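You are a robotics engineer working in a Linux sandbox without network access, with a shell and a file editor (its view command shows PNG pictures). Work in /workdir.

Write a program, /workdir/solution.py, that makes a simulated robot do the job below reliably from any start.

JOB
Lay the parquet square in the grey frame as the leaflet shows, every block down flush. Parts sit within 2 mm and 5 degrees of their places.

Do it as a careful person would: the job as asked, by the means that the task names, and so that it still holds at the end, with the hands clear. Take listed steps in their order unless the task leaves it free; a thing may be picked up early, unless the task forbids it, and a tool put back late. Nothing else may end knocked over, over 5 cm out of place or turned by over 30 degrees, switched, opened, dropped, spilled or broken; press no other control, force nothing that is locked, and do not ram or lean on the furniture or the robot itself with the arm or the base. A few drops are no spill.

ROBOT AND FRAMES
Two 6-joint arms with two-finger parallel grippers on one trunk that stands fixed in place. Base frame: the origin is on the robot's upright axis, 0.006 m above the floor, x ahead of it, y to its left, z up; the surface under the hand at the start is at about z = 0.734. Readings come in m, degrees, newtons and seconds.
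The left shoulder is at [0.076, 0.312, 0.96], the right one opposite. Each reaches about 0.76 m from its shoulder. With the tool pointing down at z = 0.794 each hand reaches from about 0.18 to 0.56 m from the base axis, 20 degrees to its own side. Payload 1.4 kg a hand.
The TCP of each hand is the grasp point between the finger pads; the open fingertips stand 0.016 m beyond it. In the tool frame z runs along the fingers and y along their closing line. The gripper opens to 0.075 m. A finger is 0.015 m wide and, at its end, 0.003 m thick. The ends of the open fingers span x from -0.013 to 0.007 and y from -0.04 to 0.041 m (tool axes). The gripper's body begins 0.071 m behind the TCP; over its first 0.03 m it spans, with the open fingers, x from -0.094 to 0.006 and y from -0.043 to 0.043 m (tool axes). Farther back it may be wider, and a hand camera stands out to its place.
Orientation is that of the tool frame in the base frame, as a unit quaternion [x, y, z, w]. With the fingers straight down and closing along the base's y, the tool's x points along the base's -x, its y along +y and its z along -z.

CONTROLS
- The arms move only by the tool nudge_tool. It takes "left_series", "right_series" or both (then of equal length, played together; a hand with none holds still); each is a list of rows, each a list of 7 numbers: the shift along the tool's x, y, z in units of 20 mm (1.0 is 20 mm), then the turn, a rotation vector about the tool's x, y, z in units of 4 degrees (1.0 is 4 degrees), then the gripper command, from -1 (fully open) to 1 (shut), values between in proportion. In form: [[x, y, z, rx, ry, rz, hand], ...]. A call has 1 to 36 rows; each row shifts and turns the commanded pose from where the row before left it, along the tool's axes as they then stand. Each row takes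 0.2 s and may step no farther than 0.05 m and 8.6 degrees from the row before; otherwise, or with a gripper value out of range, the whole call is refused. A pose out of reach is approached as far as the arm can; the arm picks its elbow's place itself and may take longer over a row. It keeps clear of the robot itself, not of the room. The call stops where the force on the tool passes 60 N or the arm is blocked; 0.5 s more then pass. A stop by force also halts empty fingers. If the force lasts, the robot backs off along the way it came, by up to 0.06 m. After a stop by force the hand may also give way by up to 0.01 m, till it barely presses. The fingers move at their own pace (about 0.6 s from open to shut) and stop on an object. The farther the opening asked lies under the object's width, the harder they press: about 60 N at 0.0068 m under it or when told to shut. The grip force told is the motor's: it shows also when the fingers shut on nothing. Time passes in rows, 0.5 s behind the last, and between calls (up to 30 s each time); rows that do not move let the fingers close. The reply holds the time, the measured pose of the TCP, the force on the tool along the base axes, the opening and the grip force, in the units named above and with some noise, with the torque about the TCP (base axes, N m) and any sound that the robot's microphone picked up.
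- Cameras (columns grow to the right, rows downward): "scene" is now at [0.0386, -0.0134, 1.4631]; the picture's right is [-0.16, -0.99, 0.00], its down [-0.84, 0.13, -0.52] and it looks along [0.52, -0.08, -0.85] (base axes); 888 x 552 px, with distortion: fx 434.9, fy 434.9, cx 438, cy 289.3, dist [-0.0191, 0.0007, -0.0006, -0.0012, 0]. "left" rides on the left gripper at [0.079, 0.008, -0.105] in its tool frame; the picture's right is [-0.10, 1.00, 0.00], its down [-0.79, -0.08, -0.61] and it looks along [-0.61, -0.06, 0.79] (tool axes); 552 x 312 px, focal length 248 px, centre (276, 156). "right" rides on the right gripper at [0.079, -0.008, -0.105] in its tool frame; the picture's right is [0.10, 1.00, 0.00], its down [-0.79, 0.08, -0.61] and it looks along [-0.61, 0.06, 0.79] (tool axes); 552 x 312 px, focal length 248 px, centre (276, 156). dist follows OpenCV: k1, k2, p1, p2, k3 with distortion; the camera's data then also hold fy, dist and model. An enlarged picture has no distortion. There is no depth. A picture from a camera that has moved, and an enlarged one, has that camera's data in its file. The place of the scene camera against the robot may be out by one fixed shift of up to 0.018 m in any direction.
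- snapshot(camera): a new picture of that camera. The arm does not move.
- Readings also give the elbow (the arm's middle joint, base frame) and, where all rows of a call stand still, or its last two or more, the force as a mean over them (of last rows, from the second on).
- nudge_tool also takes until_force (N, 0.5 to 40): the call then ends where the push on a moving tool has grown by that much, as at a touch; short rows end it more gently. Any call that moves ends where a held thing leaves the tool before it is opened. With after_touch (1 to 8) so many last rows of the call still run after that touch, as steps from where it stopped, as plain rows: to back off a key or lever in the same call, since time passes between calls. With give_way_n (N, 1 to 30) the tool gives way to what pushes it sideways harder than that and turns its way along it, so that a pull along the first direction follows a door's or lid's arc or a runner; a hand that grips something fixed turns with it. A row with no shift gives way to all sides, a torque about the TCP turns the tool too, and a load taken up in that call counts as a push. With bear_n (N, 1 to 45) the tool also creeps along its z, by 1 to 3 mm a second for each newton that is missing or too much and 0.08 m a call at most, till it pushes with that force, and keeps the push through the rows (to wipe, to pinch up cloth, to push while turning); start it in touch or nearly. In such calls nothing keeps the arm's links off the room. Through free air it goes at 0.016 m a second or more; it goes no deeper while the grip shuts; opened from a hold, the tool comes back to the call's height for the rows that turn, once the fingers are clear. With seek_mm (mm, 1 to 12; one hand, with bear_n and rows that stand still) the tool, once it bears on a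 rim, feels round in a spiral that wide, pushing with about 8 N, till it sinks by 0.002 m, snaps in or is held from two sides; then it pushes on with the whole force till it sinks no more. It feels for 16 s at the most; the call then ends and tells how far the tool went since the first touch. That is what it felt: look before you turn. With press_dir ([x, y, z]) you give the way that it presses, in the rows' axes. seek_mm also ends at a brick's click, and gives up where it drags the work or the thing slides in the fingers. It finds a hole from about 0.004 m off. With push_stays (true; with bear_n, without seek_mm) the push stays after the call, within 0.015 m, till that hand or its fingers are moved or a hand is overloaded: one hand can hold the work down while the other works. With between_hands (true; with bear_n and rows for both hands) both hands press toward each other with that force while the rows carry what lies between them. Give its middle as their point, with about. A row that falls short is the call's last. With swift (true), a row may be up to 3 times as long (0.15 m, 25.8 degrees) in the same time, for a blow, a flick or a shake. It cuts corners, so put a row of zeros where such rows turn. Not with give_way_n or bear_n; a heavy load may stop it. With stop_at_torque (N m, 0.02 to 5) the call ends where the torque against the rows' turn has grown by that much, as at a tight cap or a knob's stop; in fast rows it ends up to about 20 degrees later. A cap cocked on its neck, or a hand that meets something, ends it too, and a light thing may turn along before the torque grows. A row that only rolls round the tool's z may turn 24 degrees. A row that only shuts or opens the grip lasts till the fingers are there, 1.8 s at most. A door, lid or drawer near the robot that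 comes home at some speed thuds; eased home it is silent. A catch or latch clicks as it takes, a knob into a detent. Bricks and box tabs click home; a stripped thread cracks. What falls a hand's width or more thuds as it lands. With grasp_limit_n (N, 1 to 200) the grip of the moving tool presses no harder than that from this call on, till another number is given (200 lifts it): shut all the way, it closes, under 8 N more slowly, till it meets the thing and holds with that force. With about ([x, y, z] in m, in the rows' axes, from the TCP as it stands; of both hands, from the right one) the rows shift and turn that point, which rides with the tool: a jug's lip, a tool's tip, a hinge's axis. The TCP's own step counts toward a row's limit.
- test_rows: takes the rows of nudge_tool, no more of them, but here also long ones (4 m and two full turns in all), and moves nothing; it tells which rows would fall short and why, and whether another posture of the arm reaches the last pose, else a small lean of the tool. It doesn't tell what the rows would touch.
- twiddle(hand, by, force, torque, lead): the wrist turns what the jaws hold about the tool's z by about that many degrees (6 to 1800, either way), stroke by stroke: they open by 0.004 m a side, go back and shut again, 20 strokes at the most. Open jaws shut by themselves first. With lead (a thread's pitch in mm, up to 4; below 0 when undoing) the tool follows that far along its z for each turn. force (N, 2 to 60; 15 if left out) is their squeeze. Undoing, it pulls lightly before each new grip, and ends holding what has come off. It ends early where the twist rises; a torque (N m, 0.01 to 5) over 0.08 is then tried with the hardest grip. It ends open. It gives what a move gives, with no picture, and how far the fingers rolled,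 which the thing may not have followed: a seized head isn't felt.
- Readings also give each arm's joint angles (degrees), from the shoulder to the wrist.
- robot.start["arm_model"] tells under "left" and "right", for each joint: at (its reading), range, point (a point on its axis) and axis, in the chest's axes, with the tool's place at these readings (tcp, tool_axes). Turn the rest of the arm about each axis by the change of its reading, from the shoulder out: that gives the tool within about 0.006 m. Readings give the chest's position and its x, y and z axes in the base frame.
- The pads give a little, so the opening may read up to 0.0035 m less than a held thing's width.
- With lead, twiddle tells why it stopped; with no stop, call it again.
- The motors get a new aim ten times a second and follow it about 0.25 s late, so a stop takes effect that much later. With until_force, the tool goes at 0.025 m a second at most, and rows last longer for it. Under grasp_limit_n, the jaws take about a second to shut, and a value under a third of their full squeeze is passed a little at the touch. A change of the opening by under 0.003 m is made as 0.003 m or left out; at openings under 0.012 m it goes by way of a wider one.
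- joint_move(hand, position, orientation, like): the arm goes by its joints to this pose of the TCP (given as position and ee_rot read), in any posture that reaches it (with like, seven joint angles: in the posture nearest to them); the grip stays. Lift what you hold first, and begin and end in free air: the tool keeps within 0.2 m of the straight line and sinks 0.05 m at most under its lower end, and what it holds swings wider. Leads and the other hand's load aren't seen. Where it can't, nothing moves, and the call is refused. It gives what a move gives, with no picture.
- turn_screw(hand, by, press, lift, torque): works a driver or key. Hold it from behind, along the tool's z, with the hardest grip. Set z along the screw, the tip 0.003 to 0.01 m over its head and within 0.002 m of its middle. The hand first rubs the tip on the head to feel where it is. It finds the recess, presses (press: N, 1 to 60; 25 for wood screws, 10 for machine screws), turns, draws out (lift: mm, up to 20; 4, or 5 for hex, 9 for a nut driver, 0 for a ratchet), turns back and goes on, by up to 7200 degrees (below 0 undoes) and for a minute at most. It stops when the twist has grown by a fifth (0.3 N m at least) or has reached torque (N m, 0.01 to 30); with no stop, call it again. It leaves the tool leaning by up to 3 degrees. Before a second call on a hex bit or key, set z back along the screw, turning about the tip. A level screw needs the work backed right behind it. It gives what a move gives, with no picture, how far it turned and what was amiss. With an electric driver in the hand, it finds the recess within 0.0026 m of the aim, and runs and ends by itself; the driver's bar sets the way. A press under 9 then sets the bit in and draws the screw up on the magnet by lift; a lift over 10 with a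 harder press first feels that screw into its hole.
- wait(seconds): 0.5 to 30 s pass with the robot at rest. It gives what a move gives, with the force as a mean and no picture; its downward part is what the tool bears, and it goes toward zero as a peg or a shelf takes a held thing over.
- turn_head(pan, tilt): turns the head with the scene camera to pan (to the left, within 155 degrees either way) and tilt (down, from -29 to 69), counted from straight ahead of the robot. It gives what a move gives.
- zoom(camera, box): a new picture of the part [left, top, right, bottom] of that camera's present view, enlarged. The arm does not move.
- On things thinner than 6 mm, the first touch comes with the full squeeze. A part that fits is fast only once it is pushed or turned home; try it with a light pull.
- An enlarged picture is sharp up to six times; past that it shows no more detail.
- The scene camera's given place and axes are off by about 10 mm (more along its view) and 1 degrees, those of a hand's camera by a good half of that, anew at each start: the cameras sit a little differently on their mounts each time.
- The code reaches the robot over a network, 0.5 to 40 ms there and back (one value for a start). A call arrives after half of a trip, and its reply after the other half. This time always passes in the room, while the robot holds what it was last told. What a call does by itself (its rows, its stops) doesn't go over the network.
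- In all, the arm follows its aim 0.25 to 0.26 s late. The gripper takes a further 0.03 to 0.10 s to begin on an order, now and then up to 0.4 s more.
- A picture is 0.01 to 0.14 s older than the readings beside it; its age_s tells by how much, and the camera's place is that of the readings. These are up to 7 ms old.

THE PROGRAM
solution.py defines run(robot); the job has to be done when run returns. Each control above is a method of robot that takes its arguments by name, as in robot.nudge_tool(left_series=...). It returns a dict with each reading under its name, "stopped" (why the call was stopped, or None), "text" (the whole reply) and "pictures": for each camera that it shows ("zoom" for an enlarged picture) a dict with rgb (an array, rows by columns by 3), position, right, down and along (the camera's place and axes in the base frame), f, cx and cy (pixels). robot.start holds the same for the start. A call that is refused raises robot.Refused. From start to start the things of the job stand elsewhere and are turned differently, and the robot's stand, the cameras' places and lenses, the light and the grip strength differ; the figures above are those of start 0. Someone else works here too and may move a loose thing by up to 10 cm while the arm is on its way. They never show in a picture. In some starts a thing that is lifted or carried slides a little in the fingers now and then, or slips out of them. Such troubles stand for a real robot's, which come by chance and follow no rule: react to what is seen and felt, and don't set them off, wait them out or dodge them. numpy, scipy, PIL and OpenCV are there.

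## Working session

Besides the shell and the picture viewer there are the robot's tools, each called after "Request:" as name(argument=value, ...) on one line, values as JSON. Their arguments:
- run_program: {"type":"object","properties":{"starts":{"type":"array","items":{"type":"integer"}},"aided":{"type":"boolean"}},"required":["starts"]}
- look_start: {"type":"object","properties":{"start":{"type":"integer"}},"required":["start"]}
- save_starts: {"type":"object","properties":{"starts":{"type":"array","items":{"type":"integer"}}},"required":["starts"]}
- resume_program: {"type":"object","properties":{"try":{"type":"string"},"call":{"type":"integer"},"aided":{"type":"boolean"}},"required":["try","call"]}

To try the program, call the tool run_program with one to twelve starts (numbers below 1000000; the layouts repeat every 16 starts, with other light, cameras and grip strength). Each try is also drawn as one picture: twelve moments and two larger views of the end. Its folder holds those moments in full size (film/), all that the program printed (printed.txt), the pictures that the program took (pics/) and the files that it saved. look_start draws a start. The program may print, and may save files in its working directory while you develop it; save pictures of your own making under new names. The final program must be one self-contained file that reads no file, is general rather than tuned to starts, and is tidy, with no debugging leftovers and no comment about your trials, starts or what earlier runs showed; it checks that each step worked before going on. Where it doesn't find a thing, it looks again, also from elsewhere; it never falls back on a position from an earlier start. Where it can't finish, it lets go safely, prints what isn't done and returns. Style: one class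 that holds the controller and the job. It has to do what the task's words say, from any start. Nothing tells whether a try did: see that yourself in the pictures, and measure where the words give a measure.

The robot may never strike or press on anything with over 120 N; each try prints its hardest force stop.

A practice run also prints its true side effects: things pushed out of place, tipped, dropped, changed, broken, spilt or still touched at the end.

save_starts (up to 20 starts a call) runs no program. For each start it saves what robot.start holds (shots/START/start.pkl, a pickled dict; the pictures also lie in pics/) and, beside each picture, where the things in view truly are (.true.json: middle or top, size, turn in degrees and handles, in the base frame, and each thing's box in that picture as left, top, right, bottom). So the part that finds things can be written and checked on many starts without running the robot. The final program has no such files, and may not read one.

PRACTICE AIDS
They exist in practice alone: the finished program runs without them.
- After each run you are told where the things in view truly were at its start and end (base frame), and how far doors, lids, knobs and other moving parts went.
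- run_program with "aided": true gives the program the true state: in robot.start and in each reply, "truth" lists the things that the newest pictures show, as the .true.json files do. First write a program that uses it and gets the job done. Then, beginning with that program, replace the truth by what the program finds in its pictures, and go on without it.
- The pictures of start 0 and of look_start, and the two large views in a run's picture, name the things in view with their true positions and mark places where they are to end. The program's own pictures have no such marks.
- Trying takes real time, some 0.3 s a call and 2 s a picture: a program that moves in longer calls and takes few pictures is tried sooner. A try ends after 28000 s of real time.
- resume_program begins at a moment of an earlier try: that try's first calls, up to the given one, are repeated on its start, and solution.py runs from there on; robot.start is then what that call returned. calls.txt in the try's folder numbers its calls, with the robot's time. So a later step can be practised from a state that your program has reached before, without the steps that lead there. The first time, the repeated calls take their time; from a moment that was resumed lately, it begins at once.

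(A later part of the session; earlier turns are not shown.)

View /workdir/runs/023_start19/film.png

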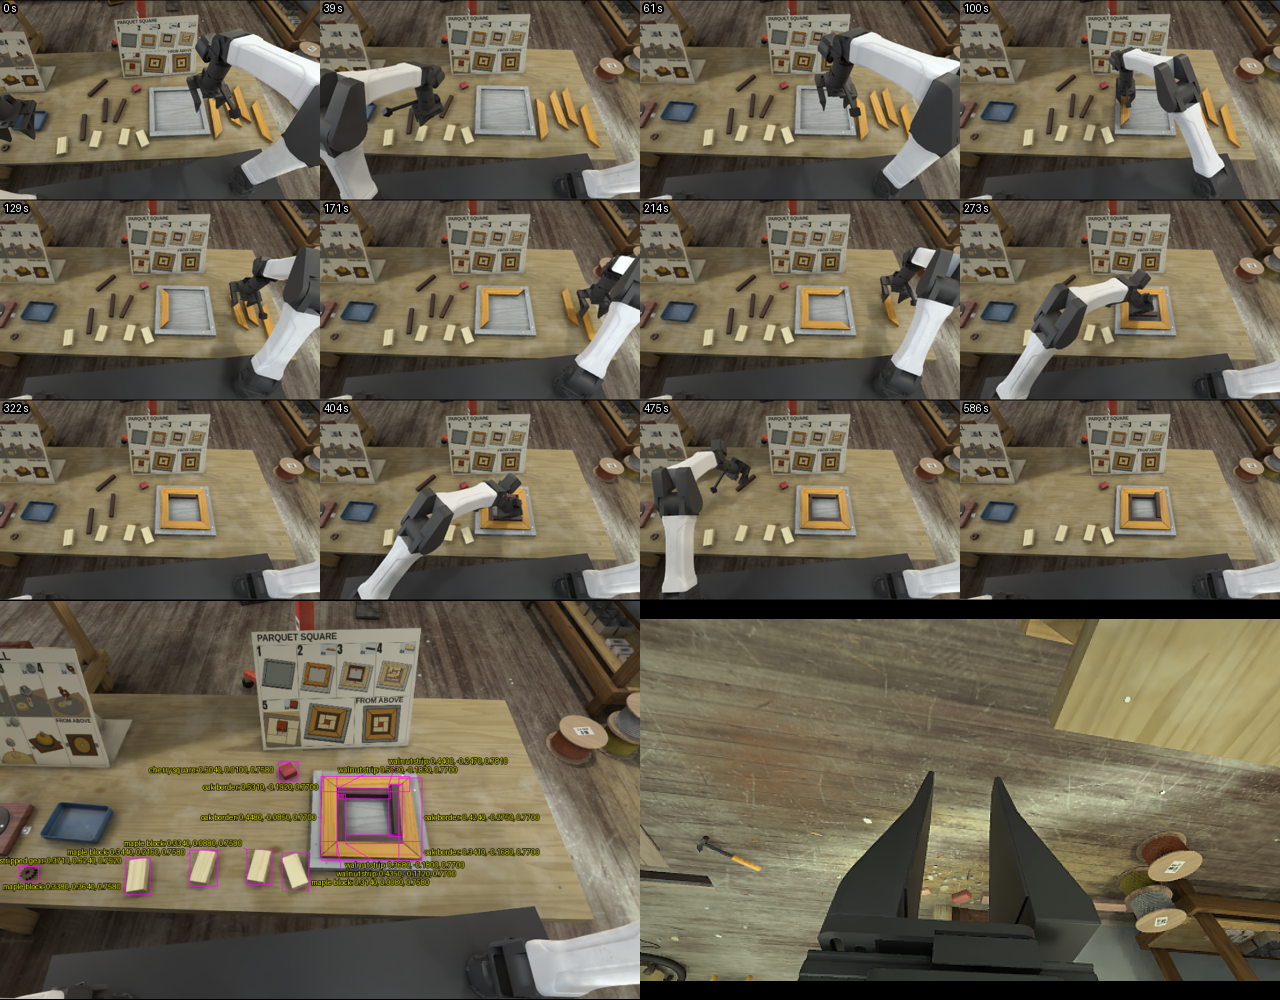

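```bash
cd /workdir && cat tmp/v.py; cat dev/vis.py
```

```text
import sys; sys.path.insert(0,'/workdir/dev')
import spy
from dbg import *
from job import *
D,F,get=spy.load(sys.argv[1]); ims=[]
for n in sys.argv[2:]:
    g=get(int(n),'refresh')
    for v in g.views:
        im=draw(v,[placed(g.block,g.after)],[g.frame]+[b for b in g.blocks if b is not g.block],1)
        if im.shape[1]>600 or im.shape[0]>400: k=min(552/im.shape[1],400/im.shape[0]); im=cv2.resize(im,None,fx=k,fy=k,interpolation=cv2.INTER_AREA)
        cv2.putText(im,n,(5,20),0,.6,(0,0,255),2); ims.append(im)
sheet(ims,2 if len(ims)<7 else 4)
from geo import *

# The kit. A block's own frame sits in the middle of its top face, x along its length, y outward in the pattern.
PITCH = 0.038
JOINT = 0.0003
THICK = 0.019
FRAME_OUTER = 0.1384
FRAME_INNER = 0.1143
RAIL = 0.0091
PLATE = 0.0118
PLATE_HALF = 0.1396
CHAMFER = 0.001
RAIL_CHAMFER = 0.001


def rectangle(half_x, half_y):
    return np.array([(half_x, half_y), (-half_x, half_y), (-half_x, -half_y), (half_x, -half_y)])


def mitred(half_x, half_y):
    return rectangle(half_x, half_y) + 2 * half_y * np.array([(0, 0), (0, 0), (1, 0), (-1, 0)])


def outward(outline):
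    """The outward normals of the sides of an anticlockwise outline."""
    return unit(np.roll(outline, -1, axis=-2) - outline)[..., ::-1] * (1, -1)


def prism(outline, low, high, chamfer=CHAMFER):
    """An upright convex prism with its corners, edges and bounding planes; its level edges are chamfered."""
    top, foot = (np.c_[outline, np.full(len(outline), z)] for z in (high - abs(chamfer), low + max(chamfer, 0)))
    normals = outward(outline)
    walls = np.c_[normals, np.zeros(len(outline)), np.sum(normals * outline, axis=1)]
    edges = np.stack([np.r_[top, foot, top], np.r_[np.roll(top, -1, axis=0), np.roll(foot, -1, axis=0), foot]], axis=1)
    upper = np.c_[-chamfer * normals, np.full(len(outline), abs(chamfer))]
    bevels = np.r_[upper, upper * (1, 1, -1) * (chamfer > 0), 0 * upper]
    return Record(outline=outline, corners=np.r_[top + abs(chamfer) * UP, foot - max(chamfer, 0) * UP], edges=edges, bevels=bevels,
                  hulls=[np.r_[walls, [(0, 0, 1, top[0, 2]), (0, 0, -1, -foot[0, 2])]]])


def frame_shape():
    """The grey frame, with its origin in the middle of its floor."""
    plate = prism(rectangle(PLATE_HALF, PLATE_HALF), -PLATE, 0, 0)
    outer = prism(rectangle(FRAME_OUTER, FRAME_OUTER), 0, RAIL, 0)
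    inner = prism(rectangle(FRAME_INNER, FRAME_INNER), 0, RAIL, -RAIL_CHAMFER)
    rail = rectangle(FRAME_OUTER, (FRAME_OUTER - FRAME_INNER) / 2) + (0, (FRAME_OUTER + FRAME_INNER) / 2)
    rails = [prism(rail @ flat_pose(0, 0, 0, k * np.pi / 2)[:2, :2].T, 0, RAIL, RAIL_CHAMFER) for k in range(4)]
    return Record(outline=plate.outline, rails=rails, corners=np.r_[outer.corners[:4], plate.corners[4:]],
                  edges=np.r_[outer.edges[:4], plate.edges[4:8], inner.edges[:8, ::-1]],
                  bevels=np.r_[np.zeros((8, 3)), inner.bevels[:8]], hulls=plate.hulls + [part.hulls[0] for part in rails])


def board(outline, depth):
    """A prism of which only the outline of the top is looked for."""
    shape = prism(outline, -depth, 0, 0)
    return Record(outline=outline, corners=shape.corners, edges=shape.edges[:4], bevels=shape.bevels[:4], hulls=shape.hulls)


FRAME = frame_shape()
LEAFLET = board(rectangle(0.151, 0.21) + (0.151, 0), 0.004)
LEAFLET_LEAN = pose(turn=(0, -62 * DEG, 0))
SHOULDERS = Record(shape=board(rectangle(0.155, 0.4), 0.06), pose=pose((0, 0, 0.902)))
SHAPES = {
    "oak": prism(mitred(3 * PITCH - 1.5 * JOINT, (PITCH - JOINT) / 2), -THICK, 0),
    "walnut": prism(rectangle(1.75 * PITCH - JOINT / 2, PITCH / 4 - JOINT / 2), -THICK, 0),
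    "maple": prism(rectangle(PITCH - JOINT / 2, (PITCH - JOINT) / 2), -THICK, 0),
    "cherry": prism(rectangle((PITCH - JOINT) / 2, (PITCH - JOINT) / 2), -THICK, 0),
}


def box(xs, ys, zs):
    return np.array(list(itertools.product(xs, ys, zs))) * MM


# The gripper in its tool frame. A finger's y counts outward from its pad.
FINGER_LINES = [np.array([(7, 22.36, -47), (7, 16.97, -34), (7, 9.66, -16.5), (7, 7.45, -11), (7, 4.9, 3.5), (7, 2.97, 14.5)]) * MM,
                np.array([(3, 0.05, 16), (-4.1, 0.05, 16), (-16.66, 0.05, 2), (-33.75, 1.26, -16.3)]) * MM]
FINGER_EDGES = np.concatenate([np.stack([line[:-1], line[1:]], axis=1) for line in FINGER_LINES])
FINGER_PARTS = [np.r_[box((-4, 7), (0, 3), (16,)), box((-30, 7), (0, 8), (-12,))],
                np.r_[box((-30, 7), (0, 8), (-12,)), box((-70, 7), (0, 25), (-52, -71))]]
PALM = box((-94, 7), (-50, 50), (-100, -57))
LEFT_CAMERA = [box((74, 102), (-8, 24), (-128, -100)), box((-15, 80), (0, 14), (-125, -113))]


def both_fingers(points, gap):
    return [(points + (0, gap / 2, 0)) * (1, side, 1) for side in (-1, 1)]


def finger_bodies(gap):
    return [Record(shape=Record(edges=edges, bevels=0 * edges[:, 0], hulls=[]), pose=np.eye(4))
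            for edges in both_fingers(FINGER_EDGES, gap)]


def gripper_parts(gap):
    return [PALM] + [part for points in FINGER_PARTS for part in both_fingers(points, gap)]


def make_view(picture):
    camera = pose(picture["position"])
    camera[:3, :3] = Rotation.from_matrix(np.c_[picture["right"], picture["down"], picture["along"]]).as_matrix()
    image = picture["rgb"].astype(np.float32)
    hidden = np.ones(image.shape[:2], np.uint8)
    hidden[5:-5, 5:-5] = 0
    return Record(pose=camera, f=picture["f"], centre=np.array([picture["cx"], picture["cy"]]) - 0.5,
                  image=image, hidden=hidden, maps={})


def project(view, points):
    local = carry(inverse(view.pose), points)
    return local[..., :2] / np.maximum(local[..., 2:], 0.005) * view.f + view.centre


def lookup(image, pixels):
    """The image's values at the nearest pixels inside it."""
    column = np.clip(np.rint(pixels[..., 0]), 0, image.shape[1] - 1).astype(int)
    row = np.clip(np.rint(pixels[..., 1]), 0, image.shape[0] - 1).astype(int)
    return image[row, column]


def resample(image, pixels):
    flat = pixels.reshape(len(pixels), -1, 2).astype(np.float32)
    values = cv2.remap(image, flat, None, cv2.INTER_LINEAR, borderMode=cv2.BORDER_REPLICATE)
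    return values.reshape(pixels.shape[:-1] + image.shape[2:])


def hide(view, points, margin):
    """Marks the part of a view that a convex body with these corners covers."""
    hull = cv2.convexHull(np.clip(project(view, points), -2e4, 2e4).astype(np.int32))
    cv2.fillConvexPoly(view.hidden, hull, 1)
    cv2.polylines(view.hidden, [hull], True, 1, 2 * int(margin) + 1)


def in_sight(view, points, bodies):
    """Which points are in the picture and not behind one of the bodies."""
    seen = lookup(view.hidden, project(view, points)) == 0
    for body in bodies:
        back = inverse(body.pose)
        local, eye = carry(back, points), carry(back, view.pose[:3, 3])
        for hull in body.shape.hulls:
            room = hull[:, 3] - 0.05 * MM - local @ hull[:, :3].T
            rate = (eye - local) @ hull[:, :3].T + 1e-12
            enters = np.where(rate < 0, room / rate, 0).max(axis=1)
            leaves = np.where(rate > 0, room / rate, 1).min(axis=1)
            seen &= np.maximum(enters, 0) >= leaves
    return seen


def moved(bodies, motion):
    return [Record(shape=body.shape, pose=motion @ body.pose) for body in bodies]


def apparent_edges(view, body):
    """The body's edges; seen from low down, a chamfer's inner border makes the outline."""
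    shape = body.shape
    sight = carry(inverse(body.pose), view.pose[:3, 3]) - shape.edges[:, 0]
    from_low = np.sum(sight * shape.bevels * (-1, -1, 1), axis=1) * shape.bevels[:, 2] < 0
    return carry(body.pose, shape.edges + (shape.bevels * from_low[:, None])[:, None])


def in_joint(points, edge, edges):
    """Which points on edges have another edge running close beside them."""
    span = edges[:, 1] - edges[:, 0]
    away = points[:, None] - edges[:, 0]
    share = np.clip(np.sum(away * span, axis=2) / norm(span) ** 2, 0, 1)
    beside = (norm(away - share[..., None] * span) < 3.5 * MM) & (np.abs(unit(span[edge]) @ unit(span).T) > 0.995)
    return np.sum(beside & (share > 0) & (share < 1), axis=1) > 1


def edge_bits(view, bodies, others, pivot):
    """Cuts the bodies' visible edges into short bits and tells how each shifts when the bodies move about the pivot."""
    edges = [apparent_edges(view, body) for body in bodies + others]
    own = sum(len(part) for part in edges[:len(bodies)])
    edges = np.concatenate(edges)
    span = edges[:, 1] - edges[:, 0]
    counts = np.clip(norm(span) * view.f / norm(edges.mean(axis=1) - view.pose[:3, 3]) / 14, 1, 60).astype(int)
    edge = np.repeat(np.arange(len(edges)), counts)
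    share = (np.concatenate([np.arange(count) for count in counts]) + 0.7) / (counts[edge] + 0.4)
    middle, half = edges[edge, 0] + share[:, None] * span[edge], 0.45 * span[edge] / (counts[edge, None] + 0.4)
    keep = in_sight(view, middle, [])
    for end in (middle - half, middle + half):
        keep[keep] = in_sight(view, end[keep], bodies + others)
    edge, middle, half = edge[keep], middle[keep], half[keep]
    pixel, stretch = project(view, middle), (project(view, middle + half) - project(view, middle - half)) / 2
    along = unit(stretch)
    normal = along[:, ::-1] * (1, -1)
    keep = (edge < own) & (norm(stretch) > 1.5)
    apart = pixel[None] - pixel[keep, None]
    across = np.abs(np.einsum("ijk,ik->ij", apart, normal[keep]))
    beside = (np.abs(np.einsum("ijk,ik->ij", apart, along[keep])) < 10) & (np.abs(along[keep] @ along.T) > 0.95)
    blend = np.where(beside & (across < 4.5), across, 0).max(axis=1, initial=0)
    joint = in_joint(middle[keep], edge[keep], edges)
    blend = np.maximum(blend, joint * 1.5 * MM * view.f / norm(middle[keep] - view.pose[:3, 3]))
    nudged = [project(view, carry(pivot @ pose(step[:3], step[3:]) @ inverse(pivot), middle[keep])) for step in np.eye(6) * 1e-5]
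    flow = (np.stack(nudged, axis=-1) - pixel[keep, :, None]) / 1e-5
    return Record(edge=edge[keep], pixel=pixel[keep], stretch=stretch[keep], normal=normal[keep], joint=joint,
                  flow=flow, slope=np.einsum("ij,ijk->ik", normal[keep], flow), noise=np.hypot(0.5, 0.7 * blend))


def edge_profiles(view, bits, offsets):
    """The contrast across each bit of edge, at these offsets in pixels. In a joint, the step from the dark gap up to the body counts most."""
    grid = (bits.pixel[:, None, None] + offsets[None, :, None, None] * bits.normal[:, None, None]
            + np.linspace(-1, 1, 11)[None, None, :, None] * bits.stretch[:, None, None])
    strips = resample(view.image, grid).mean(axis=2)
    slope = ndimage.gaussian_filter1d(strips, 1.6, axis=1, order=1)
    slope = slope / (ndimage.gaussian_filter1d(strips, 10, axis=1) + 25)
    contrast = 8 * np.sqrt(np.mean(slope ** 2, axis=2) + 4 * np.var(slope, axis=2))
    ceiling = np.where(slope.mean(axis=2) > 0, 0.3, 0.12)
    return contrast / np.hypot(1, contrast * bits.joint[:, None] / ceiling)


def edge_maps(view, blur):
    """For eight directions, how near each pixel is to an edge; at half the picture's size."""
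    if "sharp" not in view.maps:
        image = np.log(cv2.resize(view.image, None, fx=0.5, fy=0.5, interpolation=cv2.INTER_AREA) + 25)
        image = 2 * image - image.mean(axis=2, keepdims=True)
        dx, dy = (cv2.Scharr(image, -1, *order) / 16 for order in ((1, 0), (0, 1)))
        xx, xy, yy = (cv2.GaussianBlur(np.mean(a * b, axis=2), (0, 0), 0.7) for a, b in ((dx, dx), (dx, dy), (dy, dy)))
        clear = cv2.resize(view.hidden, xx.shape[::-1], interpolation=cv2.INTER_NEAREST) == 0
        power = [np.maximum((xx - yy) * np.cos(a) + 2 * xy * np.sin(a) - 0.6 * (xx + yy), 0) for a in np.arange(8) * np.pi / 4]
        view.maps["sharp"] = [(2.5 * part / (xx + yy + 0.02) * clear).astype(np.float32) for part in power]
    if blur not in view.maps:
        size = 2 * int(blur / 4) + 1
        view.maps[blur] = np.array([cv2.GaussianBlur(cv2.dilate(part, np.ones((size, size), np.uint8)), (0, 0), blur / 3)
                                    for part in view.maps["sharp"]])
    return view.maps[blur]


def rough_fit(views, bit_sets, spread):
    """The motion that lays the edges best on the pictures' edges, by a narrowing random search."""
    random = np.random.default_rng(0)
    gain = max(np.sqrt(np.mean(np.sum((bits.slope * spread) ** 2, axis=1))) for bits in bit_sets)
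    slopes = np.concatenate([bits.slope for bits in bit_sets]) * spread
    stiffness = slopes.T @ slopes / len(slopes)
    some = slice(None, None, 1 + len(slopes) // 160)
    weights = [np.bincount(bits.edge)[bits.edge[some]] ** -0.5 for bits in bit_sets]
    guesses = random.normal(size=(2500, 6)) * 1.2
    for blur in (16, 16, 8, 8, 4, 4, 2, 2):
        if blur > max(gain / 2, 2):
            continue
        score = 0
        for view, bits, weight in zip(views, bit_sets, weights):
            maps = edge_maps(view, blur)
            pixels = (bits.pixel[some, :, None] + bits.flow[some] @ (guesses * spread).T + 0.5) / 2
            direction = np.rint(np.arctan2(bits.normal[some, 1], bits.normal[some, 0]) * 8 / np.pi).astype(int) % 8
            column, row = (np.clip(pixels[:, k], 0, maps.shape[2 - k] - 1).astype(int) for k in (0, 1))
            score = score + weight @ maps[direction[:, None], row, column] / sum(map(sum, weights))
        best = guesses[np.argsort(0.003 * np.sum(guesses ** 2, axis=1) - score)[:50]]
        scatter = np.linalg.cholesky(np.linalg.inv(stiffness / (0.3 * blur) ** 2 + 4 * np.eye(6)))
        guesses = np.r_[best, np.repeat(best, 24, axis=0) + random.normal(size=(1200, 6)) @ scatter.T]
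    return best[0] * spread


def fit(sights, pivot, spread, search=True):
    """Finds the one rigid motion that lays the edges of bodies on those in pictures.

    Each sight is a view, the bodies in it that move, and others that may hide them. The spread is the expected size
    of the motion along and about the pivot's axes. The result tells the motion, the share of the visible edges that
    the pictures bear out, and how well each of the six directions is known.
    """
    spread = np.maximum(spread, 1e-6)
    offsets = np.arange(-9, 9.1, 0.5)
    step = np.zeros(6)
    for width in ((None,) if search else ()) + (4.0, 2.5, 2.0):
        here = pivot @ pose(step[:3], step[3:])
        pairs = [(view, edge_bits(view, moved(bodies, here @ inverse(pivot)), others, here)) for view, bodies, others in sights]
        pairs = [pair for pair in pairs if len(pair[1].edge) >= 3]
        if not pairs:
            return Record(motion=np.eye(4), support=0.0, count=0, borne=np.zeros(0))
        if width is None:
            step = rough_fit(*zip(*pairs), spread)
            continue
        profiles = np.concatenate([edge_profiles(view, bits, offsets) for view, bits in pairs])
        slopes, noise, edge = (np.concatenate([getattr(bits, name) for _, bits in pairs]) for name in ("slope", "noise", "edge"))
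        before, at, after = profiles[:, :-2], profiles[:, 1:-1], profiles[:, 2:]
        peak = np.argmax(at * (at >= before) * (at > after) * np.exp(-0.5 * (offsets[1:-1] / width) ** 2), axis=1)
        before, at, after = (part[np.arange(len(peak)), peak] for part in (before, at, after))
        found = offsets[peak + 1] + 0.25 * np.clip((after - before) / np.maximum(2 * at - before - after, 1e-6), -1, 1)
        change = np.zeros(6)
        for scale in (width, width / 2, width / 3, width / 3):
            miss = found - slopes @ change
            weight = at ** 2 / (at ** 2 + 0.15 ** 2) / noise ** 2 / (1 + (miss / np.maximum(scale, noise)) ** 2) ** 2
            stiffness = (slopes.T * weight) @ slopes + np.diag(spread ** -2)
            change = np.linalg.solve(stiffness, slopes.T @ (weight * found) - step / spread ** 2)
        total = pose(step[:3], step[3:]) @ pose(change[:3], change[3:])
        step = np.r_[total[:3, 3], turn_of(total)]
    borne = (np.abs(miss) < 0.9 + noise) & (at > 0.06)
    return Record(motion=pivot @ total @ inverse(pivot), support=borne.mean(), count=borne.sum(),
                  covariance=np.linalg.inv(stiffness), edge=edge, borne=borne, contrast=at)


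def spread_of(shift, lift, lean, turn):
    """The expected errors of a nearly level pose, from millimetres and degrees."""
    return np.array([shift * MM, shift * MM, lift * MM, lean * DEG, lean * DEG, turn * DEG])


def locate(views, body, others, spread, search=True):
    """Fits one body; the result also holds its shape and its new pose."""
    result = fit([(view, [body], others) for view in views], body.pose, spread, search)
    result.shape, result.pose = body.shape, result.motion @ body.pose
    return result
```

```bash
cd /workdir && python3 dev/brief.py runs/023_start20 | cut -c1-330 | tail -75
```

```text
== runs/023_start20 => 
45 sweep  add_block walnut <-84.8 -470.3 7.2 y-1.3 t0.0>
47 pick r oak@19,-279 c0 [2,180,12,0] 
51 lay r c6 short0.072 (3.1 -74.2 23.) (-0.3 -70.9 24.1) (-0.5 -69.9 2.) | => o[-0.5 -70.5 0. -0.4]
66 poke r oak@24,0 c2 [0.07 0. 0. ]  => o[-0.1 0.8 0. 0.]
74 relay  | => 
91 pick l oak@-187,96 c0 [-5,0,23,0] 
96 lay l c1 (-2.3 4.1 27.2) (0.4 -0. 24.5) (0.6 0. 2.1) | => o[0.8 -0.4 0. 0.3]
112 poke r oak@1,95 c2 [-0. 0. -0.]  => o[0.8 0.3 -0. 0.]
120 pick r oak@4,-191 c0 [-2,180,0,0] 
125 lay r c0 (0.6 2. 24.2) (1. 0. 22.1) (-0.7 -0.2 3.1) | => o[-0.2 0. 0. -0.2]
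140 pick r oak@-29,-338 c0 [-20,180,0,0] 
145 lay r c2 (-3.3 5.3 19.7) (0. 0.9 24.3) (-0.3 -0.5 1.8) | => o[-0.4 -1. -0. -0.2] NO:walnut0.29/0.31 trace walnut<-84.8 -470.3 7.2 y-1.3 t0.0>
173 poke r oak@-94,-0 c2 [-0. -0. 0.]  => o[0.2 0.3 0. 0.]
187 pick l walnut@144,311 c0 [-7,0,33,0] 
192 lay l c8 short0.084 (19.8 -50.6 25.7) (19.8 -49. 23.2) (18.5 -49.7 12.9) | => w0.76/0.76[19.1 -55. 0. 3.4]
214 poke r walnut@-12,10 c2 [ 0.08 0.01 -0. ]  => w[-0.2 1.2 0. 0.]
228 pick l walnut@-5,393 c0 [-5,0,23,0] 
233 lay l c1 (0.1 1.2 26.9) (-1.3 0.3 23.2) (-0. -0.6 12.) | => w[0.5 -5.5 0. -2.9]
254 poke r walnut@-9,61 c2 [ 0. 0.01 -0. ]  => w[1.2 0.6 -0. 0.]
268 relay  | => 
290 pick r walnut@-182,92 c0 [2,180,12,0] 
295 lay r c0 (-0.7 -0.2 27.2) (0.3 -0.7 22.5) (-0.5 0.6 13.6) | => w[-0.8 -0.8 -0. -0.6]
317 poke r walnut@10,-66 c2 [-0. -0. -0.]  => w[-0.7 0.9 -0. 0.1] w[0.8 1.2 0. -0.] => o[0.8 0.3 -0.1 0.] o[0.2 0.3 0. 0.] o[0.2 0.8 0. 0.] w[-0.7 0.9 -0. 0.2] o[-0.6 0.5 0. 0.] w[1.4 0.7 -0. 0.1] w[0.6 1.2 0. -0.] trace walnut<-84.8 -470.3 7.2 y-1.3 t0.0>
348 sweep  add_block walnut <-79.2 -491.0 7.2 y-0.2 t0.0>
351 pick r walnut@-79,-491 c1 [1,0,0,0] L0.57 NO:walnut0.58
353 ->   => trace walnut<-79.2 -491.0 7.2 y-0.2 t0.0> => o[0.8 0.3 -0.1 0.] o[0.2 0.3 -0. 0.] o[0.2 0.8 0. 0.] w[-0.7 0.9 -0. 0.2] o[-0.6 0.5 0. 0.] w[1.9 0.7 -0. 0.1] w[0.3 1.2 0. -0.] trace walnut<-79.2 -491.0 7.2 y-0.2 t0.0> trace walnut<-84.8 -470.3 7.2 y-1.3 t0.0>
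388 sweep  add_block walnut <-316.2 -453.9 7.2 y-0.7 t0.0>
390 pick r walnut@-316,-454 c1 [22,0,-12,0] 
396 ->   => NO:walnut0.02/0.09 trace walnut<-315.7 -454.2 7.2 y180.0 t0.0> L0.00 => o[0.8 0.3 -0.1 0.] o[0.2 0.3 -0. 0.] o[0.2 0.8 0. 0.] w[-0.7 0.9 -0. 0.1] o[-0.6 0.5 0. 0.] w[1.4 0.6 -0. 0.1] w[0.6 1.2 0. -0.] trace walnut<-315.7 -454.2 7.2 y180.0 t0.0> L0.65 trace walnut<-79.2 -491.0 7.2 y-0.2 t0.0> trace walnut<-84.8 -470.3
435 sweep  L0.00 =>  => o[0.8 0.3 -0.1 0.] o[0.2 0.3 -0. 0.1] o[0.2 0.8 -0. 0.] w[-0.7 0.9 -0. 0.2] o[-0.6 0.5 0. 0.] w[1.3 0.6 -0. 0.1] w[0.7 1.2 0. -0.] trace walnut<-315.7 -454.2 7.2 y180.0 t0.0> L0.00 trace walnut<-79.2 -491.0 7.2 y-0.2 t0.0> trace walnut<-84.8 -470.3 7.2 y-1.3 t0.0> L0.00
494 sweep  add_block walnut <-32.6 164.0 7.1 y170.4 t0.0>
503 pick l walnut@-33,164 c1 [35,180,12,0] 
507 lay l c3 (1.7 -0.7 26.6) (-0. 1.2 22.7) (-0.8 -0.5 13.1) | => w[0.6 -2.9 0. -1.9] w[-0. 1.2 0. -0.]
522 poke l walnut@-64,-9 c3 [-0.01 0. 0. ]  => w[0.2 0.6 -0. -0.1]
530 poke r walnut@-8,67 c2 [-0. -0. 0.] TOP  => w[0.8 0.4 0. 0.1]
538 pick r maple@-158,293 c3 [14,0,33,0] 
543 lay r c3 (-2.2 0. 25.3) (-0.2 1.2 23.7) (0.5 0.1 14.3) | => m[1.3 -0.9 0. 0.2]
558 poke r maple@20,37 c2 [-0. 0. -0.]  => m[1.4 1.1 -0. -0.1]
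566 pick l maple@-122,503 c0 [5,180,23,0] 
571 lay l c1 (3. 0.5 24.8) (0.1 0.8 24.9) (1.1 0.1 12.4) | => m[-0.2 -1. 0. 1.5]
587 poke r maple@-37,19 c3 [-0. -0. -0.]  => m[0.9 1. -0. 0.1]
595 pick r maple@-184,-46 c1 [2,180,12,0] 
600 lay r c2 (3.2 -2.7 28.) (1.7 -1.4 22.1) (-0.2 1.3 12.7) | => m[-0.8 -3.2 0. -1.] m[0. 1. -0. 0.1] w[0.2 0.2 0. -0.7]
615 poke l maple@35,-18 c2 [ 0. -0. 0.]  => m[0.7 1.5 0. 0.1]
623 pick l maple@49,509 c0 [29,180,33,0] 
628 lay l c6 (-0.6 -2. 25.1) (0.7 0.1 23.4) (0.3 0.4 11.2) | => m[-1.1 0.5 0. 0.]
644 pick l cherry@13,242 c0 [-7,0,33,0] NO:cherry0.12
647 ->   => o0.82/0.44[0.3 1.1 -0. 0.2] trace cherry<13.4 241.6 7.1 y-37.1 t0.0> add_block cherry <82.3 213.8 7.2 y54.6 t0.0> => m[-0.2 1. -0. -0.1] m[1. 0.7 -0. 0.1] o[0.7 0.4 -0.1 0.] m[0.9 1.4 0. 0.1] m[-1.1 0.5 0. 0.] o[0.3 0. -0. 0.3] o0.08/0.73[-7.6 -2.5 0. 0.9] w[-1.2 -0. -0. -0.1] o[-0.6 0.3 0. -0.] w[0.5 -0.1 -0. -0.] w
659 sweep   => m[-0.2 1. -0. -0.1] m[1. 0.7 -0. 0.] o[1.6 0.3 -0.1 0.] m[0.9 1.4 0. 0.1] m[-1.1 0.5 0. 0.1] o[0.2 0. -0. 0.3] NO:oak0.00/0.34 w[-2.3 -0. -0. -0.2] o[-0.7 0.3 0. -0.] w[0.5 -0.1 -0. -0.] w[0.1 1.2 0. -0.4] w[0.7 -0.2 -0. -0.3] trace oak<92.5 7.6 19.0 y-88.9 t30.5> add_block oak <95.9 0.0 19.0 y-90.0 t0.0>
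668 sweep  
668 pick l cherry@82,214 c0 [-7,0,33,0] 
673 lay l c5 (1.3 0.9 27.8) (-0.8 0.3 23.1) (0.3 0.1 10.9) | => c[0.7 0.1 0. -0.2] => m[-0.1 1. -0. 0.] m[1. 0.6 -0. -0.2] o[-4.1 -1.6 -0.1 0.5] m[0.7 2. 0. 0.4] m[-1.1 0.9 0. -0.] o[0.2 -0. -0. 0.3] w[-1.9 0.2 -0. -0.1] NO:oak0.54/0.43 w[0.5 0.9 -0. -0.1] w[-0.5 0.4 0. -0.3] w[-0.5 -0.3 -0. -0.2] c[0.7 0.1 -0. -0.3] o0.84/0.84[
696 sweep   => m[-0.1 1. -0. 0.] m[1. 0.6 -0. -0.2] NO:oak0.11/0.25 m[0.7 2. 0. 0.6] m[-1.1 0.9 0. -0.] o[0. 0.1 -0. 0.3] w[-1.8 0.2 -0. 0.] w[0.5 0.8 -0. -0.1] w[-0.5 1.1 0. -0.3] w[0.6 -0.3 -0. -0.2] c[0.7 0.1 -0. -0.5] o[-1.3 0.8 0. -0.] o[-0.6 0.2 0.1 -0.] trace oak<-4.1 93.4 18.9 y-0.1 t0.0> trace oak<0.5 -95.3 19.0 y180.0 
722 sweep  
722 check_flush  m0.7 m0.6 m0.6 m0.3 o0.2 w0.8 w-0.4 w0.2 w0.3 c0.6 o-0.0 o-0.0 o0.6 => m[-0.2 1. 0.1 0.] m[1.1 0.7 0.3 -0.2] m[0.7 1.8 0.3 0.5] m[-1.1 0.9 0.1 -0.] o0.83/0.60[6.4 0.3 0. -0.5] w[-2. 0.4 0.2 0.9] w[0.5 1.7 -1.1 0.2] w[-0.6 0.9 -0.8 -0.3] w[0.5 -0.2 -0.4 -0.4] c[0.4 0.1 0.5 -0.6] o[0. 1.1 -0.2 0.] o[-1. 0.4 -0.2 -
735 sweep   => m[-0.2 0.9 0.1 -0.1] m[0.8 0.7 0.3 -0.2] m[0.8 1.8 0.3 0.4] m[-1.1 0.9 0.1 -0.] NO:oak0.32/0.30 w[-1.9 0.5 0.2 1.1] w[0.2 0.2 -1.1 -0.5] w[-0.6 1.3 -0.8 -0.3] w0.68/0.68[0.5 0.5 -0.4 0.3] c[0.4 0.1 0.5 -0.7] o[0.1 1.1 -0.2 0.] o[-0.8 0.4 -0.2 -0.1] o[0.4 0.3 0.4 0.] trace oak<-95.3 6.4 19.0 y90.5 t52.0> add_block 
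743 sweep  
743 poke r walnut@68,10 c3 [-0. 0.01 0. ] TOP  => w[-6.8 2. 0. 0.6] w[0.5 -0.4 -0.4 0.]
751 relay  
751 ->   => m[-0.2 1. 0.1 -0.] m[1. 0.7 0.3 -0.2] m[0.8 1.5 0.3 -0.2] m[-1.1 0.9 0.1 -0.] w[-0.8 -0.2 0.1 1.1] w[1.2 -0.2 -1. -0.] w[-1.4 1.6 0. 0.8] w[0.6 -0.2 -0.4 -0.3] c[0.4 0.1 0.5 -0.8] o[-0.1 1.1 -0.2 0.] o[-0.9 0.4 -0.2 -0.1] o[0.3 0.3 0.4 0.] o[-0.2 0.3 -0. 0.1]
753 sweep  
753 relay  
753 ->   => m[-0.2 1. 0.1 -0.] m[1.1 0.7 0.3 -0.3] m[0.9 1.8 0.3 0.] m[-1.1 0.9 0.1 -0.] w[-1.6 -0.3 0.1 1.1] w[1.5 1.2 -1. -0.1] w[-0.8 0.9 0. -0.1] w[0.5 -0.4 -0.4 -0.1] c[0.4 0.1 0.5 -0.9] o[-0.1 1.1 -0.2 0.] o[-0.9 0.4 -0.2 -0.] o[0.3 0.3 0.4 0.] o[0.2 -0. -0. 0.3]
755 sweep  
755 relay  
755 ->   => m[-0.2 0.9 0.1 -0.1] m[0.8 0.7 0.3 -0.2] m[0.8 1.8 0.3 0.2] m[-1.1 0.9 0.1 -0.] w[-1.9 -0.2 0.1 1.1] w[1.4 0.7 -1. -0.4] w[-0.1 1.1 0. -0.1] w[0.5 -0.2 -0.4 -0.4] c[0.4 0.1 0.5 -0.9] o[-0.1 1.1 -0.2 0.] o[-0.9 0.4 -0.2 -0.1] o[0.3 0.3 0.4 0.] o[0.2 -0. -0. 0.3]
757 sweep  
757 relay  
757 ->  
real 1432 s, robot 1127 s 
final c(0.4 0.1) m(-0.2 0.9) m(0.8 0.7) m(0.8 1.8) m(-1.1 0.9) o(-0.1 1.1) o(-0.9 0.4) o(0.3 0.3) o(0.2 -0.0) w(-1.9 -0.2) w(1.4 0.7) w(0.5 -0.2) 
```

```bash
cd /workdir && awk '$1>=644' runs/023_start20/trace.txt | cut -c1-170 | head -90; cat dev/find.py; cat dev/dbg.py
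```

```text
 644   recheck maple True 1.00 n40 moved [-1.3  0.2  0.   0.  -0.   0.2] slot[-1.1  0.5  0.   0.  -0.   0. ]
 644 pick {arm=left block=cherry<13.4 241.6 7.1 y52.9 t0.0> pose=<13.4 241.6 7.1 y-37.1 t0.0> grasp=g[-7,0,33,0] cost=0.2588 gap=0.0517}
 644   travel left <7.5 246.1 37.3 y142.9 t33.0>
 646     drive 46 miss [ 0.4 -1.7 -1.4 -0.3 -0.2 -0.1] F [1. 0. 0.] gap 74.5 
 647   look left sup 0.84 n135 [ 0.26  0.2   0.4   0.13 -0.07  0.  ]
 647   refresh cherry False 0.12 n3 moved [0. 0. 0. 0. 0. 0.] 
 647 -> pick False
 647 survey
 649   drive 39 miss [-0.1 -1.2 -2.2  0.2 -0.5  0.4] F [1. 2. 0.] gap 74.5 
 650   recheck oak True 0.82/0.44 n16 moved [ 0.   0.1  0.  -0.  -0.  -0. ] slot[ 0.3  1.1 -0.   0.1  0.3  0.2]
 650   trace cherry<13.4 241.6 7.1 y-37.1 t0.0>
 651     travel left <13.9 303.2 108.8 y89.5 t25.0>
 653       drive 38 miss [ 0.4  0.3  2.1 -0.  -0.1  0.3] F [ 0. -1.  0.] gap 74.5 
 654     look left sup 0.97 n142 [-0.04 -0.38  0.07 -0.1   0.02  0.03]
 654     add_block cherry <82.3 213.8 7.2 y54.6 t0.0>
 656   drive 30 miss [ 1.5  0.1 -2.8  0.2 -0.3 -0. ] F [ 0.  0. -0.] gap 74.5 
 656 survey
 657   recheck maple True 1.00 n33 moved [ 0.  0. -0.  0.  0.  0.] slot[-0.2  1.  -0.   0.   0.  -0.1]
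 657   recheck maple True 1.00 n36 moved [ 0.  0. -0.  0. -0.  0.] slot[ 1.   0.7 -0.   0.  -0.   0.1]
 657   recheck oak True 1.00 n98 moved [ 0.4 -0.1 -0.  -0.  -0.   0. ] slot[ 0.7  0.4 -0.1 -0.1 -0.   0. ]
 657   recheck maple True 1.00 n46 moved [ 0.1  0.  -0.  -0.  -0.   0. ] slot[ 0.9  1.4  0.  -0.  -0.   0.1]
 657   recheck maple True 1.00 n40 moved [-0. -0. -0.  0. -0. -0.] slot[-1.1  0.5  0.   0.  -0.   0. ]
 657   recheck oak True 1.00 n81 moved [-0.  0. -0.  0.  0. -0.] slot[ 0.3  0.  -0.   0.  -0.   0.3]
 658   recheck oak True 0.08/0.73 n35 moved [-7.4 -3.3  0.   0.   0.   0.7] slot[-7.6 -2.5  0.   0.1  0.3  0.9]
 658   recheck walnut True 1.00 n39 moved [-0.4 -0.2 -0.  -0.  -0.   0.2] slot[-1.2 -0.  -0.  -0.1 -0.  -0.1]
 658   recheck oak True 1.00 n63 moved [ 0.2  0.  -0.  -0.  -0.  -0. ] slot[-0.6  0.3  0.  -0.  -0.  -0. ]
 658   recheck walnut True 1.00 n68 moved [-0.  0. -0. -0.  0. -0.] slot[ 0.5 -0.1 -0.  -0.   0.  -0. ]
 658   recheck walnut True 1.00 n36 moved [-0.   0.  -0.  -0.  -0.   0.1] slot[ 0.2  1.1  0.  -0.1 -0.  -0.5]
 658   recheck walnut True 1.00 n48 moved [-0. -0. -0.  0. -0.  0.] slot[ 0.7 -0.3 -0.   0.  -0.  -0.3]
 659   recheck cherry True 1.00 n87 moved [ 0.  -0.1 -0.  -0.   0.   0.1] 
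 659 sweep
 659 survey
 660   recheck maple True 1.00 n33 moved [-0.  0. -0.  0.  0. -0.] slot[-0.2  1.  -0.   0.   0.  -0.1]
 660   recheck maple True 1.00 n36 moved [-0. -0. -0.  0. -0. -0.] slot[ 1.   0.7 -0.   0.  -0.   0. ]
 660   recheck oak True 1.00 n98 moved [ 0.9 -0.1 -0.  -0.  -0.  -0. ] slot[ 1.6  0.3 -0.1 -0.1 -0.1  0. ]
 660   recheck maple True 1.00 n46 moved [-0. -0. -0. -0. -0. -0.] slot[ 0.9  1.4  0.  -0.  -0.   0.1]
 660   recheck maple True 1.00 n40 moved [-0. -0. -0.  0. -0.  0.] slot[-1.1  0.5  0.   0.  -0.   0.1]
 660   recheck oak True 1.00 n81 moved [-0. -0. -0.  0. -0. -0.] slot[ 0.2  0.  -0.   0.  -0.   0.3]
 661   recheck oak False 0.00/0.34 n13 moved [ 0.  0.  0. -0. -0.  0.] slot[-7.6 -2.5  0.   0.1  0.3  0.9]
 661   recheck walnut True 1.00 n45 moved [-1.1  0.   0.  -0.   0.  -0.1] slot[-2.3 -0.  -0.  -0.1 -0.  -0.2]
 661   recheck oak True 1.00 n74 moved [-0.1 -0.   0.   0.   0.   0. ] slot[-0.7  0.3  0.  -0.  -0.  -0. ]
 661   recheck walnut True 1.00 n68 moved [-0.  0. -0. -0.  0. -0.] slot[ 0.5 -0.1 -0.  -0.   0.  -0. ]
 661   recheck walnut True 0.98 n48 moved [-0.1  0.1 -0.  -0.  -0.   0.1] slot[ 0.1  1.2  0.  -0.1 -0.  -0.4]
 661   recheck walnut True 1.00 n48 moved [ 0.  0. -0.  0. -0. -0.] slot[ 0.7 -0.2 -0.   0.  -0.  -0.3]
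 662   recheck cherry True 1.00 n87 moved [ 0. -0. -0.  0.  0.  0.] 
 662   trace oak<92.5 7.6 19.0 y-88.9 t30.5>
 663     travel right <61.2 -45.5 108.8 y-120.5 t25.0>
 665       drive 42 miss [ 0.8  2.4  2.2  0.3 -0.1  0. ] F [ 1. -0.  1.] gap 74.5 
 666     look right sup 0.94 n202 [ 1.63  2.12  1.34  0.14 -0.49  0.18]
 666     add_block oak <95.9 0.0 19.0 y-90.0 t0.0>
 668   drive 35 miss [-1.9 -0.1 -3.  -0.4 -0.6 -0.6] F [-1. -1.  1.] gap 74.5 
 668 sweep
 668 pick {arm=left block=cherry<82.3 213.8 7.2 y54.7 t0.0> pose=<82.3 213.8 7.2 y-35.3 t0.0> grasp=g[-7,0,33,0] cost=0.3672 gap=0.0517}
 668   travel left <76.2 218.1 37.4 y144.7 t33.0>
 670     drive 49 miss [ 0.3 -1.   0.6  0.2 -0.1  0. ] F [-2.  0.  2.] gap 74.5 
 671   look left sup 0.95 n147 [-0.13  0.58  0.    0.06  0.03  0.02]
 671   refresh cherry True 0.88 n22 moved [ 0.1 -0.1 -0.   0.   0.  -0. ] 
 672   drive 13 miss [ 0.  -0.4  0.1 -0.1  0.3 -0.2] F [-1. -0.  1.] gap 51.7 
 673   drive 2 miss [ 0.2 -0.2 -0.9 -0.2  0.2 -0.3] F [-0.  0.  3.] gap 36.7 
 673 lay {arm=left grasp=g[-7,0,33,0] slot=<0.0 0.0 19.0 y0.0 t0.0> short=0 cost=5.04}
 673   travel left <-7.2 0.0 53.4 y-180.0 t32.9>
 674     drive 29 miss [ 0.4  1.3  2.  -0.1  0.1 -0. ] F [-1. -0.  1.] gap 36.7 
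 675   look left sup 1.00 n259 [-0.49 -0.28 -0.16 -0.03  0.05 -0.01]
 676   refresh cherry True 0.94 n45 moved [ 1.4 -0.  -1.   0.5  3.7  0.5] slot[ 1.3  0.9 27.8  0.4  3.8  0.5]
 677   drive 12 miss [-0.6  0.2 -1.1  0.2  0.1 -0.2] F [ 0. -1. -0.] gap 36.7 
 678   look left sup 0.99 n290 [ 0.05 -0.   -0.17  0.01 -0.02  0.03]
 679   refresh cherry True 1.00 n20 moved [-0.2  0.1  0.4  0.  -0.  -0.1] slot[-0.8  0.3 23.1  0.2  0.  -0.2]
 680   drive 14 miss [-0.   0.2 -0.5 -0.1 -0.1  0. ] F [-1.  0.  1.] gap 36.7 
 681   look left sup 0.95 n313 [ 0.33 -0.01 -0.18 -0.04 -0.04  0.06]
 682   refresh cherry True 0.83/0.90 n9 moved [-0.  -0.  -0.2  0.4 -0.5 -0. ] slot[ 0.3  0.1 10.9  0.2 -0.7  0.1]
 682   release left <0.0 0.0 19.0 y0.0 t0.0> 0.0497
 683     drive 2 miss [-0.3  0.3 -0.8  0.1 -0.1 -0.2] F [-0.  0.  1.] gap 38.6 
 684     drive 2 miss [ 1.1 -0.8 -0.5 -0.3 -0.2 -0.2] F [-1.  0. -0.] gap 49.8 
 685     drive 4 miss [ 0.2  0.6 -7.4  0.5  0.3 -0.2] F [ 0.  1. -1.] gap 49.8 
 685 survey
 687   drive 45 miss [ 1.  -0.7 -5.1  0.1 -0.2 -0. ] F [-0.  1. -0.] gap 49.8 
 688   recheck cherry True 1.00 n22 moved [ 0.7  0.1  0.   0.   0.  -0.2] slot[ 0.7  0.1  0.   0.   0.  -0.2]
 688 survey
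 689   recheck maple True 1.00 n33 moved [-0. -0. -0.  0.  0.  0.] slot[-0.1  1.  -0.   0.   0.   0. ]
 689   recheck maple True 1.00 n36 moved [ 0.  -0.  -0.   0.  -0.  -0.1] slot[ 1.   0.6 -0.   0.  -0.  -0.2]
 690   recheck oak True 0.88 n38 moved [-5.6 -2.4 -0.  -0.  -0.   0.5] slot[-4.1 -1.6 -0.1 -0.1 -0.1  0.5]
 690   recheck maple True 1.00 n36 moved [-0.1  0.3 -0.  -0.  -0.   0.2] slot[ 0.7  2.   0.  -0.  -0.   0.4]
 690   recheck maple True 1.00 n35 moved [-0.  0. -0.  0. -0. -0.] slot[-1.1  0.9  0.   0.  -0.  -0. ]
 690   recheck oak True 1.00 n79 moved [-0.  0. -0.  0.  0. -0.] slot[ 0.2 -0.  -0.   0.  -0.   0.3]
 690   recheck walnut True 1.00 n44 moved [ 0.2  0.2 -0.   0.   0.   0. ] slot[-1.9  0.2 -0.  -0.1 -0.  -0.1]
 690   recheck oak False 0.54/0.43 n27 moved [ 0.  0.  0.  0.  0. -0.] slot[-0.5  0.3  0.  -0.  -0.  -0. ]
 690   recheck walnut True 1.00 n54 moved [ 0.   1.  -0.  -0.   0.  -0.1] slot[ 0.5  0.9 -0.  -0.   0.  -0.1]
 690   recheck walnut True 0.96 n44 moved [-0.6 -0.7 -0.  -0.   0.   0.1] slot[-0.5  0.4  0.  -0.1 -0.  -0.3]
 690   recheck walnut True 1.00 n49 moved [-1.2 -0.   0.   0.   0.   0.1] slot[-0.5 -0.3 -0.   0.  -0.  -0.2]
 690   recheck cherry True 1.00 n23 moved [ 0.   0.  -0.   0.   0.  -0.1] slot[ 0.7  0.1 -0.   0.   0.  -0.3]
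from vis import *

CELL = 0.002
SYMMETRY = {"oak": 1, "walnut": 2, "maple": 2, "cherry": 4}


def plan_edges(views, area, z, blur):
    """Maps of the edges that the views show on a level plane, for eight directions, indexed by y and x."""
    xs, ys = (low + (np.arange(2 * int((high - low) / CELL)) - 0.5) * CELL / 2 for low, high in zip(*area))
    points = np.stack(np.meshgrid(xs, ys, [z]), axis=-1)[:, :, 0]
    maps = np.zeros((8, len(ys) // 2, len(xs) // 2), np.float32)
    for view in views:
        rows, columns = np.nonzero(lookup(view.hidden, project(view, points[::8, ::8])) == 0)
        if len(rows) < 20:
            continue
        top, left = 4 * max(rows.min() - 1, 0), 4 * max(columns.min() - 1, 0)
        pixels = project(view, points[2 * top:8 * rows.max() + 8, 2 * left:8 * columns.max() + 8])
        part = edge_maps(Record(image=resample(view.image, pixels), hidden=lookup(view.hidden, pixels), maps={}), blur)
        window = maps[:, top:top + part.shape[1], left:left + part.shape[2]]
        np.maximum(window, part, out=window)
    return maps


def outline_maps(views, area, z, depth, blur):
    """For sixteen outward directions, the signs of the side of an upright body whose top lies at height z."""
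    top, foot = (plan_edges(views, area, height, blur) for height in (z, z - depth))
    rows, columns = np.indices(top.shape[1:])
    eye = (views[0].pose[:2, 3] - area[0]) / CELL
    maps = []
    for k, angle in enumerate(np.arange(16) * np.pi / 8):
        facing = (eye[0] - columns) * np.cos(angle) + (eye[1] - rows) * np.sin(angle) > 0
        maps.append(np.where(facing, 0.4 * top[k % 8] + 0.6 * foot[k % 8], top[k % 8]))
    return np.array(maps)


def proposals(maps, area, z, outlines, symmetry, count):
    """The level poses at which the outlines best match the maps."""
    reach = max(norm(outline).max() for outline in outlines)
    pad = int(reach / CELL) + 2
    height, width = maps.shape[1:]
    padded = np.pad(maps, ((0, 0), (pad, pad), (pad, pad)))
    best, best_yaw = np.zeros((2, height, width), np.float32)
    for yaw in np.linspace(0, 2 * np.pi / symmetry, int(np.pi * reach / CELL / symmetry) + 1, endpoint=False):
        score = 0
        for outline in outlines:
            corners = outline @ flat_pose(0, 0, 0, yaw)[:2, :2].T
            for first, last, normal in zip(corners, np.roll(corners, -1, axis=0), outward(corners)):
                layer = padded[int(np.rint(np.arctan2(normal[1], normal[0]) * 8 / np.pi)) % 16]
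                shares = np.linspace(0.2, 0.8, int(np.clip(norm(last - first) / 0.012, 2, 5)))
                cells = np.rint((first + shares[:, None] * (last - first)) / CELL).astype(int) + pad
                score = score + np.sqrt(sum(layer[y:y + height, x:x + width] for x, y in cells))
        best_yaw[score > best] = yaw
        best = np.maximum(best, score)
    rows, columns = np.nonzero((best == cv2.dilate(best, np.ones((11, 11), np.uint8))) & (best > 0))
    return [flat_pose(*(area[0] + CELL * np.array([columns[k], rows[k]])), z, best_yaw[rows[k], columns[k]])
            for k in np.argsort(-best[rows, columns])[:count]]


def face_colours(views, body, others, grow):
    """Log colours on a body's top face, or around it where the outline is grown."""
    outline = body.shape.outline
    ring = np.concatenate([np.linspace(a + grow * n, b + grow * n, 16)[4:-4] for a, b, n in zip(outline, np.roll(outline, -1, axis=0), outward(outline))])
    points = carry(body.pose, np.c_[ring, np.zeros(len(ring))])
    view = min(views, key=lambda view: norm(project(view, body.pose[:3, 3]) / view.hidden.shape[::-1] - 0.5))
    return np.log(resample(cv2.blur(view.image, (3, 3)), project(view, points)[:, None])[:, 0] + 8)[in_sight(view, points, others)]


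def find_leaflet(view, frame):
    """Finds the leaflet, which leans behind the frame."""
    finds = []
    for ahead, across, turn in itertools.product(np.linspace(0.17, 0.29, 4), np.linspace(-0.2, 0.2, 11), (-10, 0, 10)):
        foot = frame.pose @ flat_pose(ahead, across, -PLATE, turn * DEG)
        guess = Record(shape=LEAFLET, pose=foot @ LEAFLET_LEAN)
        found = fit([(view, [guess], [])], foot, spread_of(16, 0.5, 0.1, 4))
        finds.append(Record(shape=LEAFLET, pose=found.motion @ guess.pose, support=found.support))
    return max(finds, key=lambda found: found.support)


def find_frame(views):
    area = np.array([(0.2, -0.55), (0.8, 0.55)])
    outlines = [rectangle(half, half) for half in (FRAME_OUTER, FRAME_INNER)]
    finds = []
    for z in (0.76, 0.73, 0.79):
        for guess in proposals(outline_maps(views, area, z, 0, 8), area, z - RAIL, outlines, 4, 2):
            guess = flat_pose(*guess[:3, 3], wrap(yaw_of(guess), np.pi / 2))
            finds.append(locate(views, Record(shape=FRAME, pose=guess), [], spread_of(8, 12, 1, 1.5)))
    return max(finds, key=lambda found: found.support, default=None)


def likeness(views, kind, found, others):
    """How much a fitted body looks like a block of that kind; above 0.5 it is one."""
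    top, around = (face_colours(views, found, others, grow) for grow in (-0.005, 0.018))
    if found.support < 0.6 or min(len(top), len(around)) < 8:
        return 0.0
    sides = [(found.contrast * found.borne)[(found.edge % 4 == k) & (found.edge < 8)] for k in range(4)]
    sides = [side.mean() for side in sides if len(side)]
    colour = np.median(top, axis=0)
    red, green, blue = colour - np.median(around, axis=0)
    tint = {"oak": red - blue + 0.15, "walnut": -green - 0.08, "maple": green + 0.15, "cherry": red - green - 0.12}[kind]
    if len(sides) < 3 or tint < 0 or colour[0] - colour[2] < 0.08:
        return 0.0
    return found.support + min(*sides, 0.3) * 2 - 3 * np.abs(top - colour).mean() - 0.3


def symmetries(kind):
    return [flat_pose(0, 0, 0, 2 * np.pi * k / SYMMETRY[kind]) for k in range(SYMMETRY[kind])]


def hull(points):
    return cv2.convexHull(points[:, :2].astype(np.float32))[:, 0].astype(float)


def footprint(body):
    """The outline of a body as seen from above."""
    return hull(carry(body.pose, body.shape.corners))


def beyond(points, outline):
    """How far each point lies outside each side of a convex outline."""
    normals = outward(outline)
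    return points @ np.swapaxes(normals, -1, -2) - np.sum(normals * outline, axis=-1)[..., None, :]


def apart(first, second):
    """The gap between two convex outlines, below 0 where they overlap."""
    return np.maximum(*(beyond(a, b).min(axis=-2).max(axis=-1) for a, b in ((first, second), (second, first))))
from vis import *
import pickle
np.set_printoptions(precision=2,suppress=True,linewidth=170)
def draw(view,bodies,others=[],scale=1):
    im=cv2.resize(np.clip(view.image,0,255).astype(np.uint8),None,fx=scale,fy=scale,interpolation=cv2.INTER_CUBIC if scale>1 else cv2.INTER_AREA)[...,::-1].copy()
    hid=cv2.resize(view.hidden,im.shape[1::-1],interpolation=0)>0
    im[hid]=(im[hid]*.8+np.array([60,0,0])).astype(np.uint8)
    if bodies:
        b=edge_bits(view,bodies,others,np.eye(4))
        for p,s in zip(b.pixel,b.stretch):
            a,c=[tuple(np.rint((((p+k*s*.6)+.5)*scale-.5)*16).astype(int)) for k in (-1,1)]
            cv2.line(im,a,c,(0,255,0),1,cv2.LINE_AA,4)
    return im
def sheet(ims,cols,path='/workdir/tmp/z.png'):
    h=max(i.shape[0] for i in ims); w=max(i.shape[1] for i in ims)
    o=np.zeros((h*((len(ims)+cols-1)//cols),w*cols,3),np.uint8)
    for k,i in enumerate(ims): o[k//cols*h:k//cols*h+i.shape[0],k%cols*w:k%cols*w+i.shape[1]]=i
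    cv2.imwrite(path,o)
def reading(r,h):
    T=pose(r[h+'_position']); T[:3,:3]=Rotation.from_quat(r[h+'_ee_rot']).as_matrix(); return T
def six(T): return np.r_[T[:3,3]/MM,turn_of(T)/DEG]
def sp(*a): return np.array(a)*[MM,MM,MM,DEG,DEG,DEG]
```

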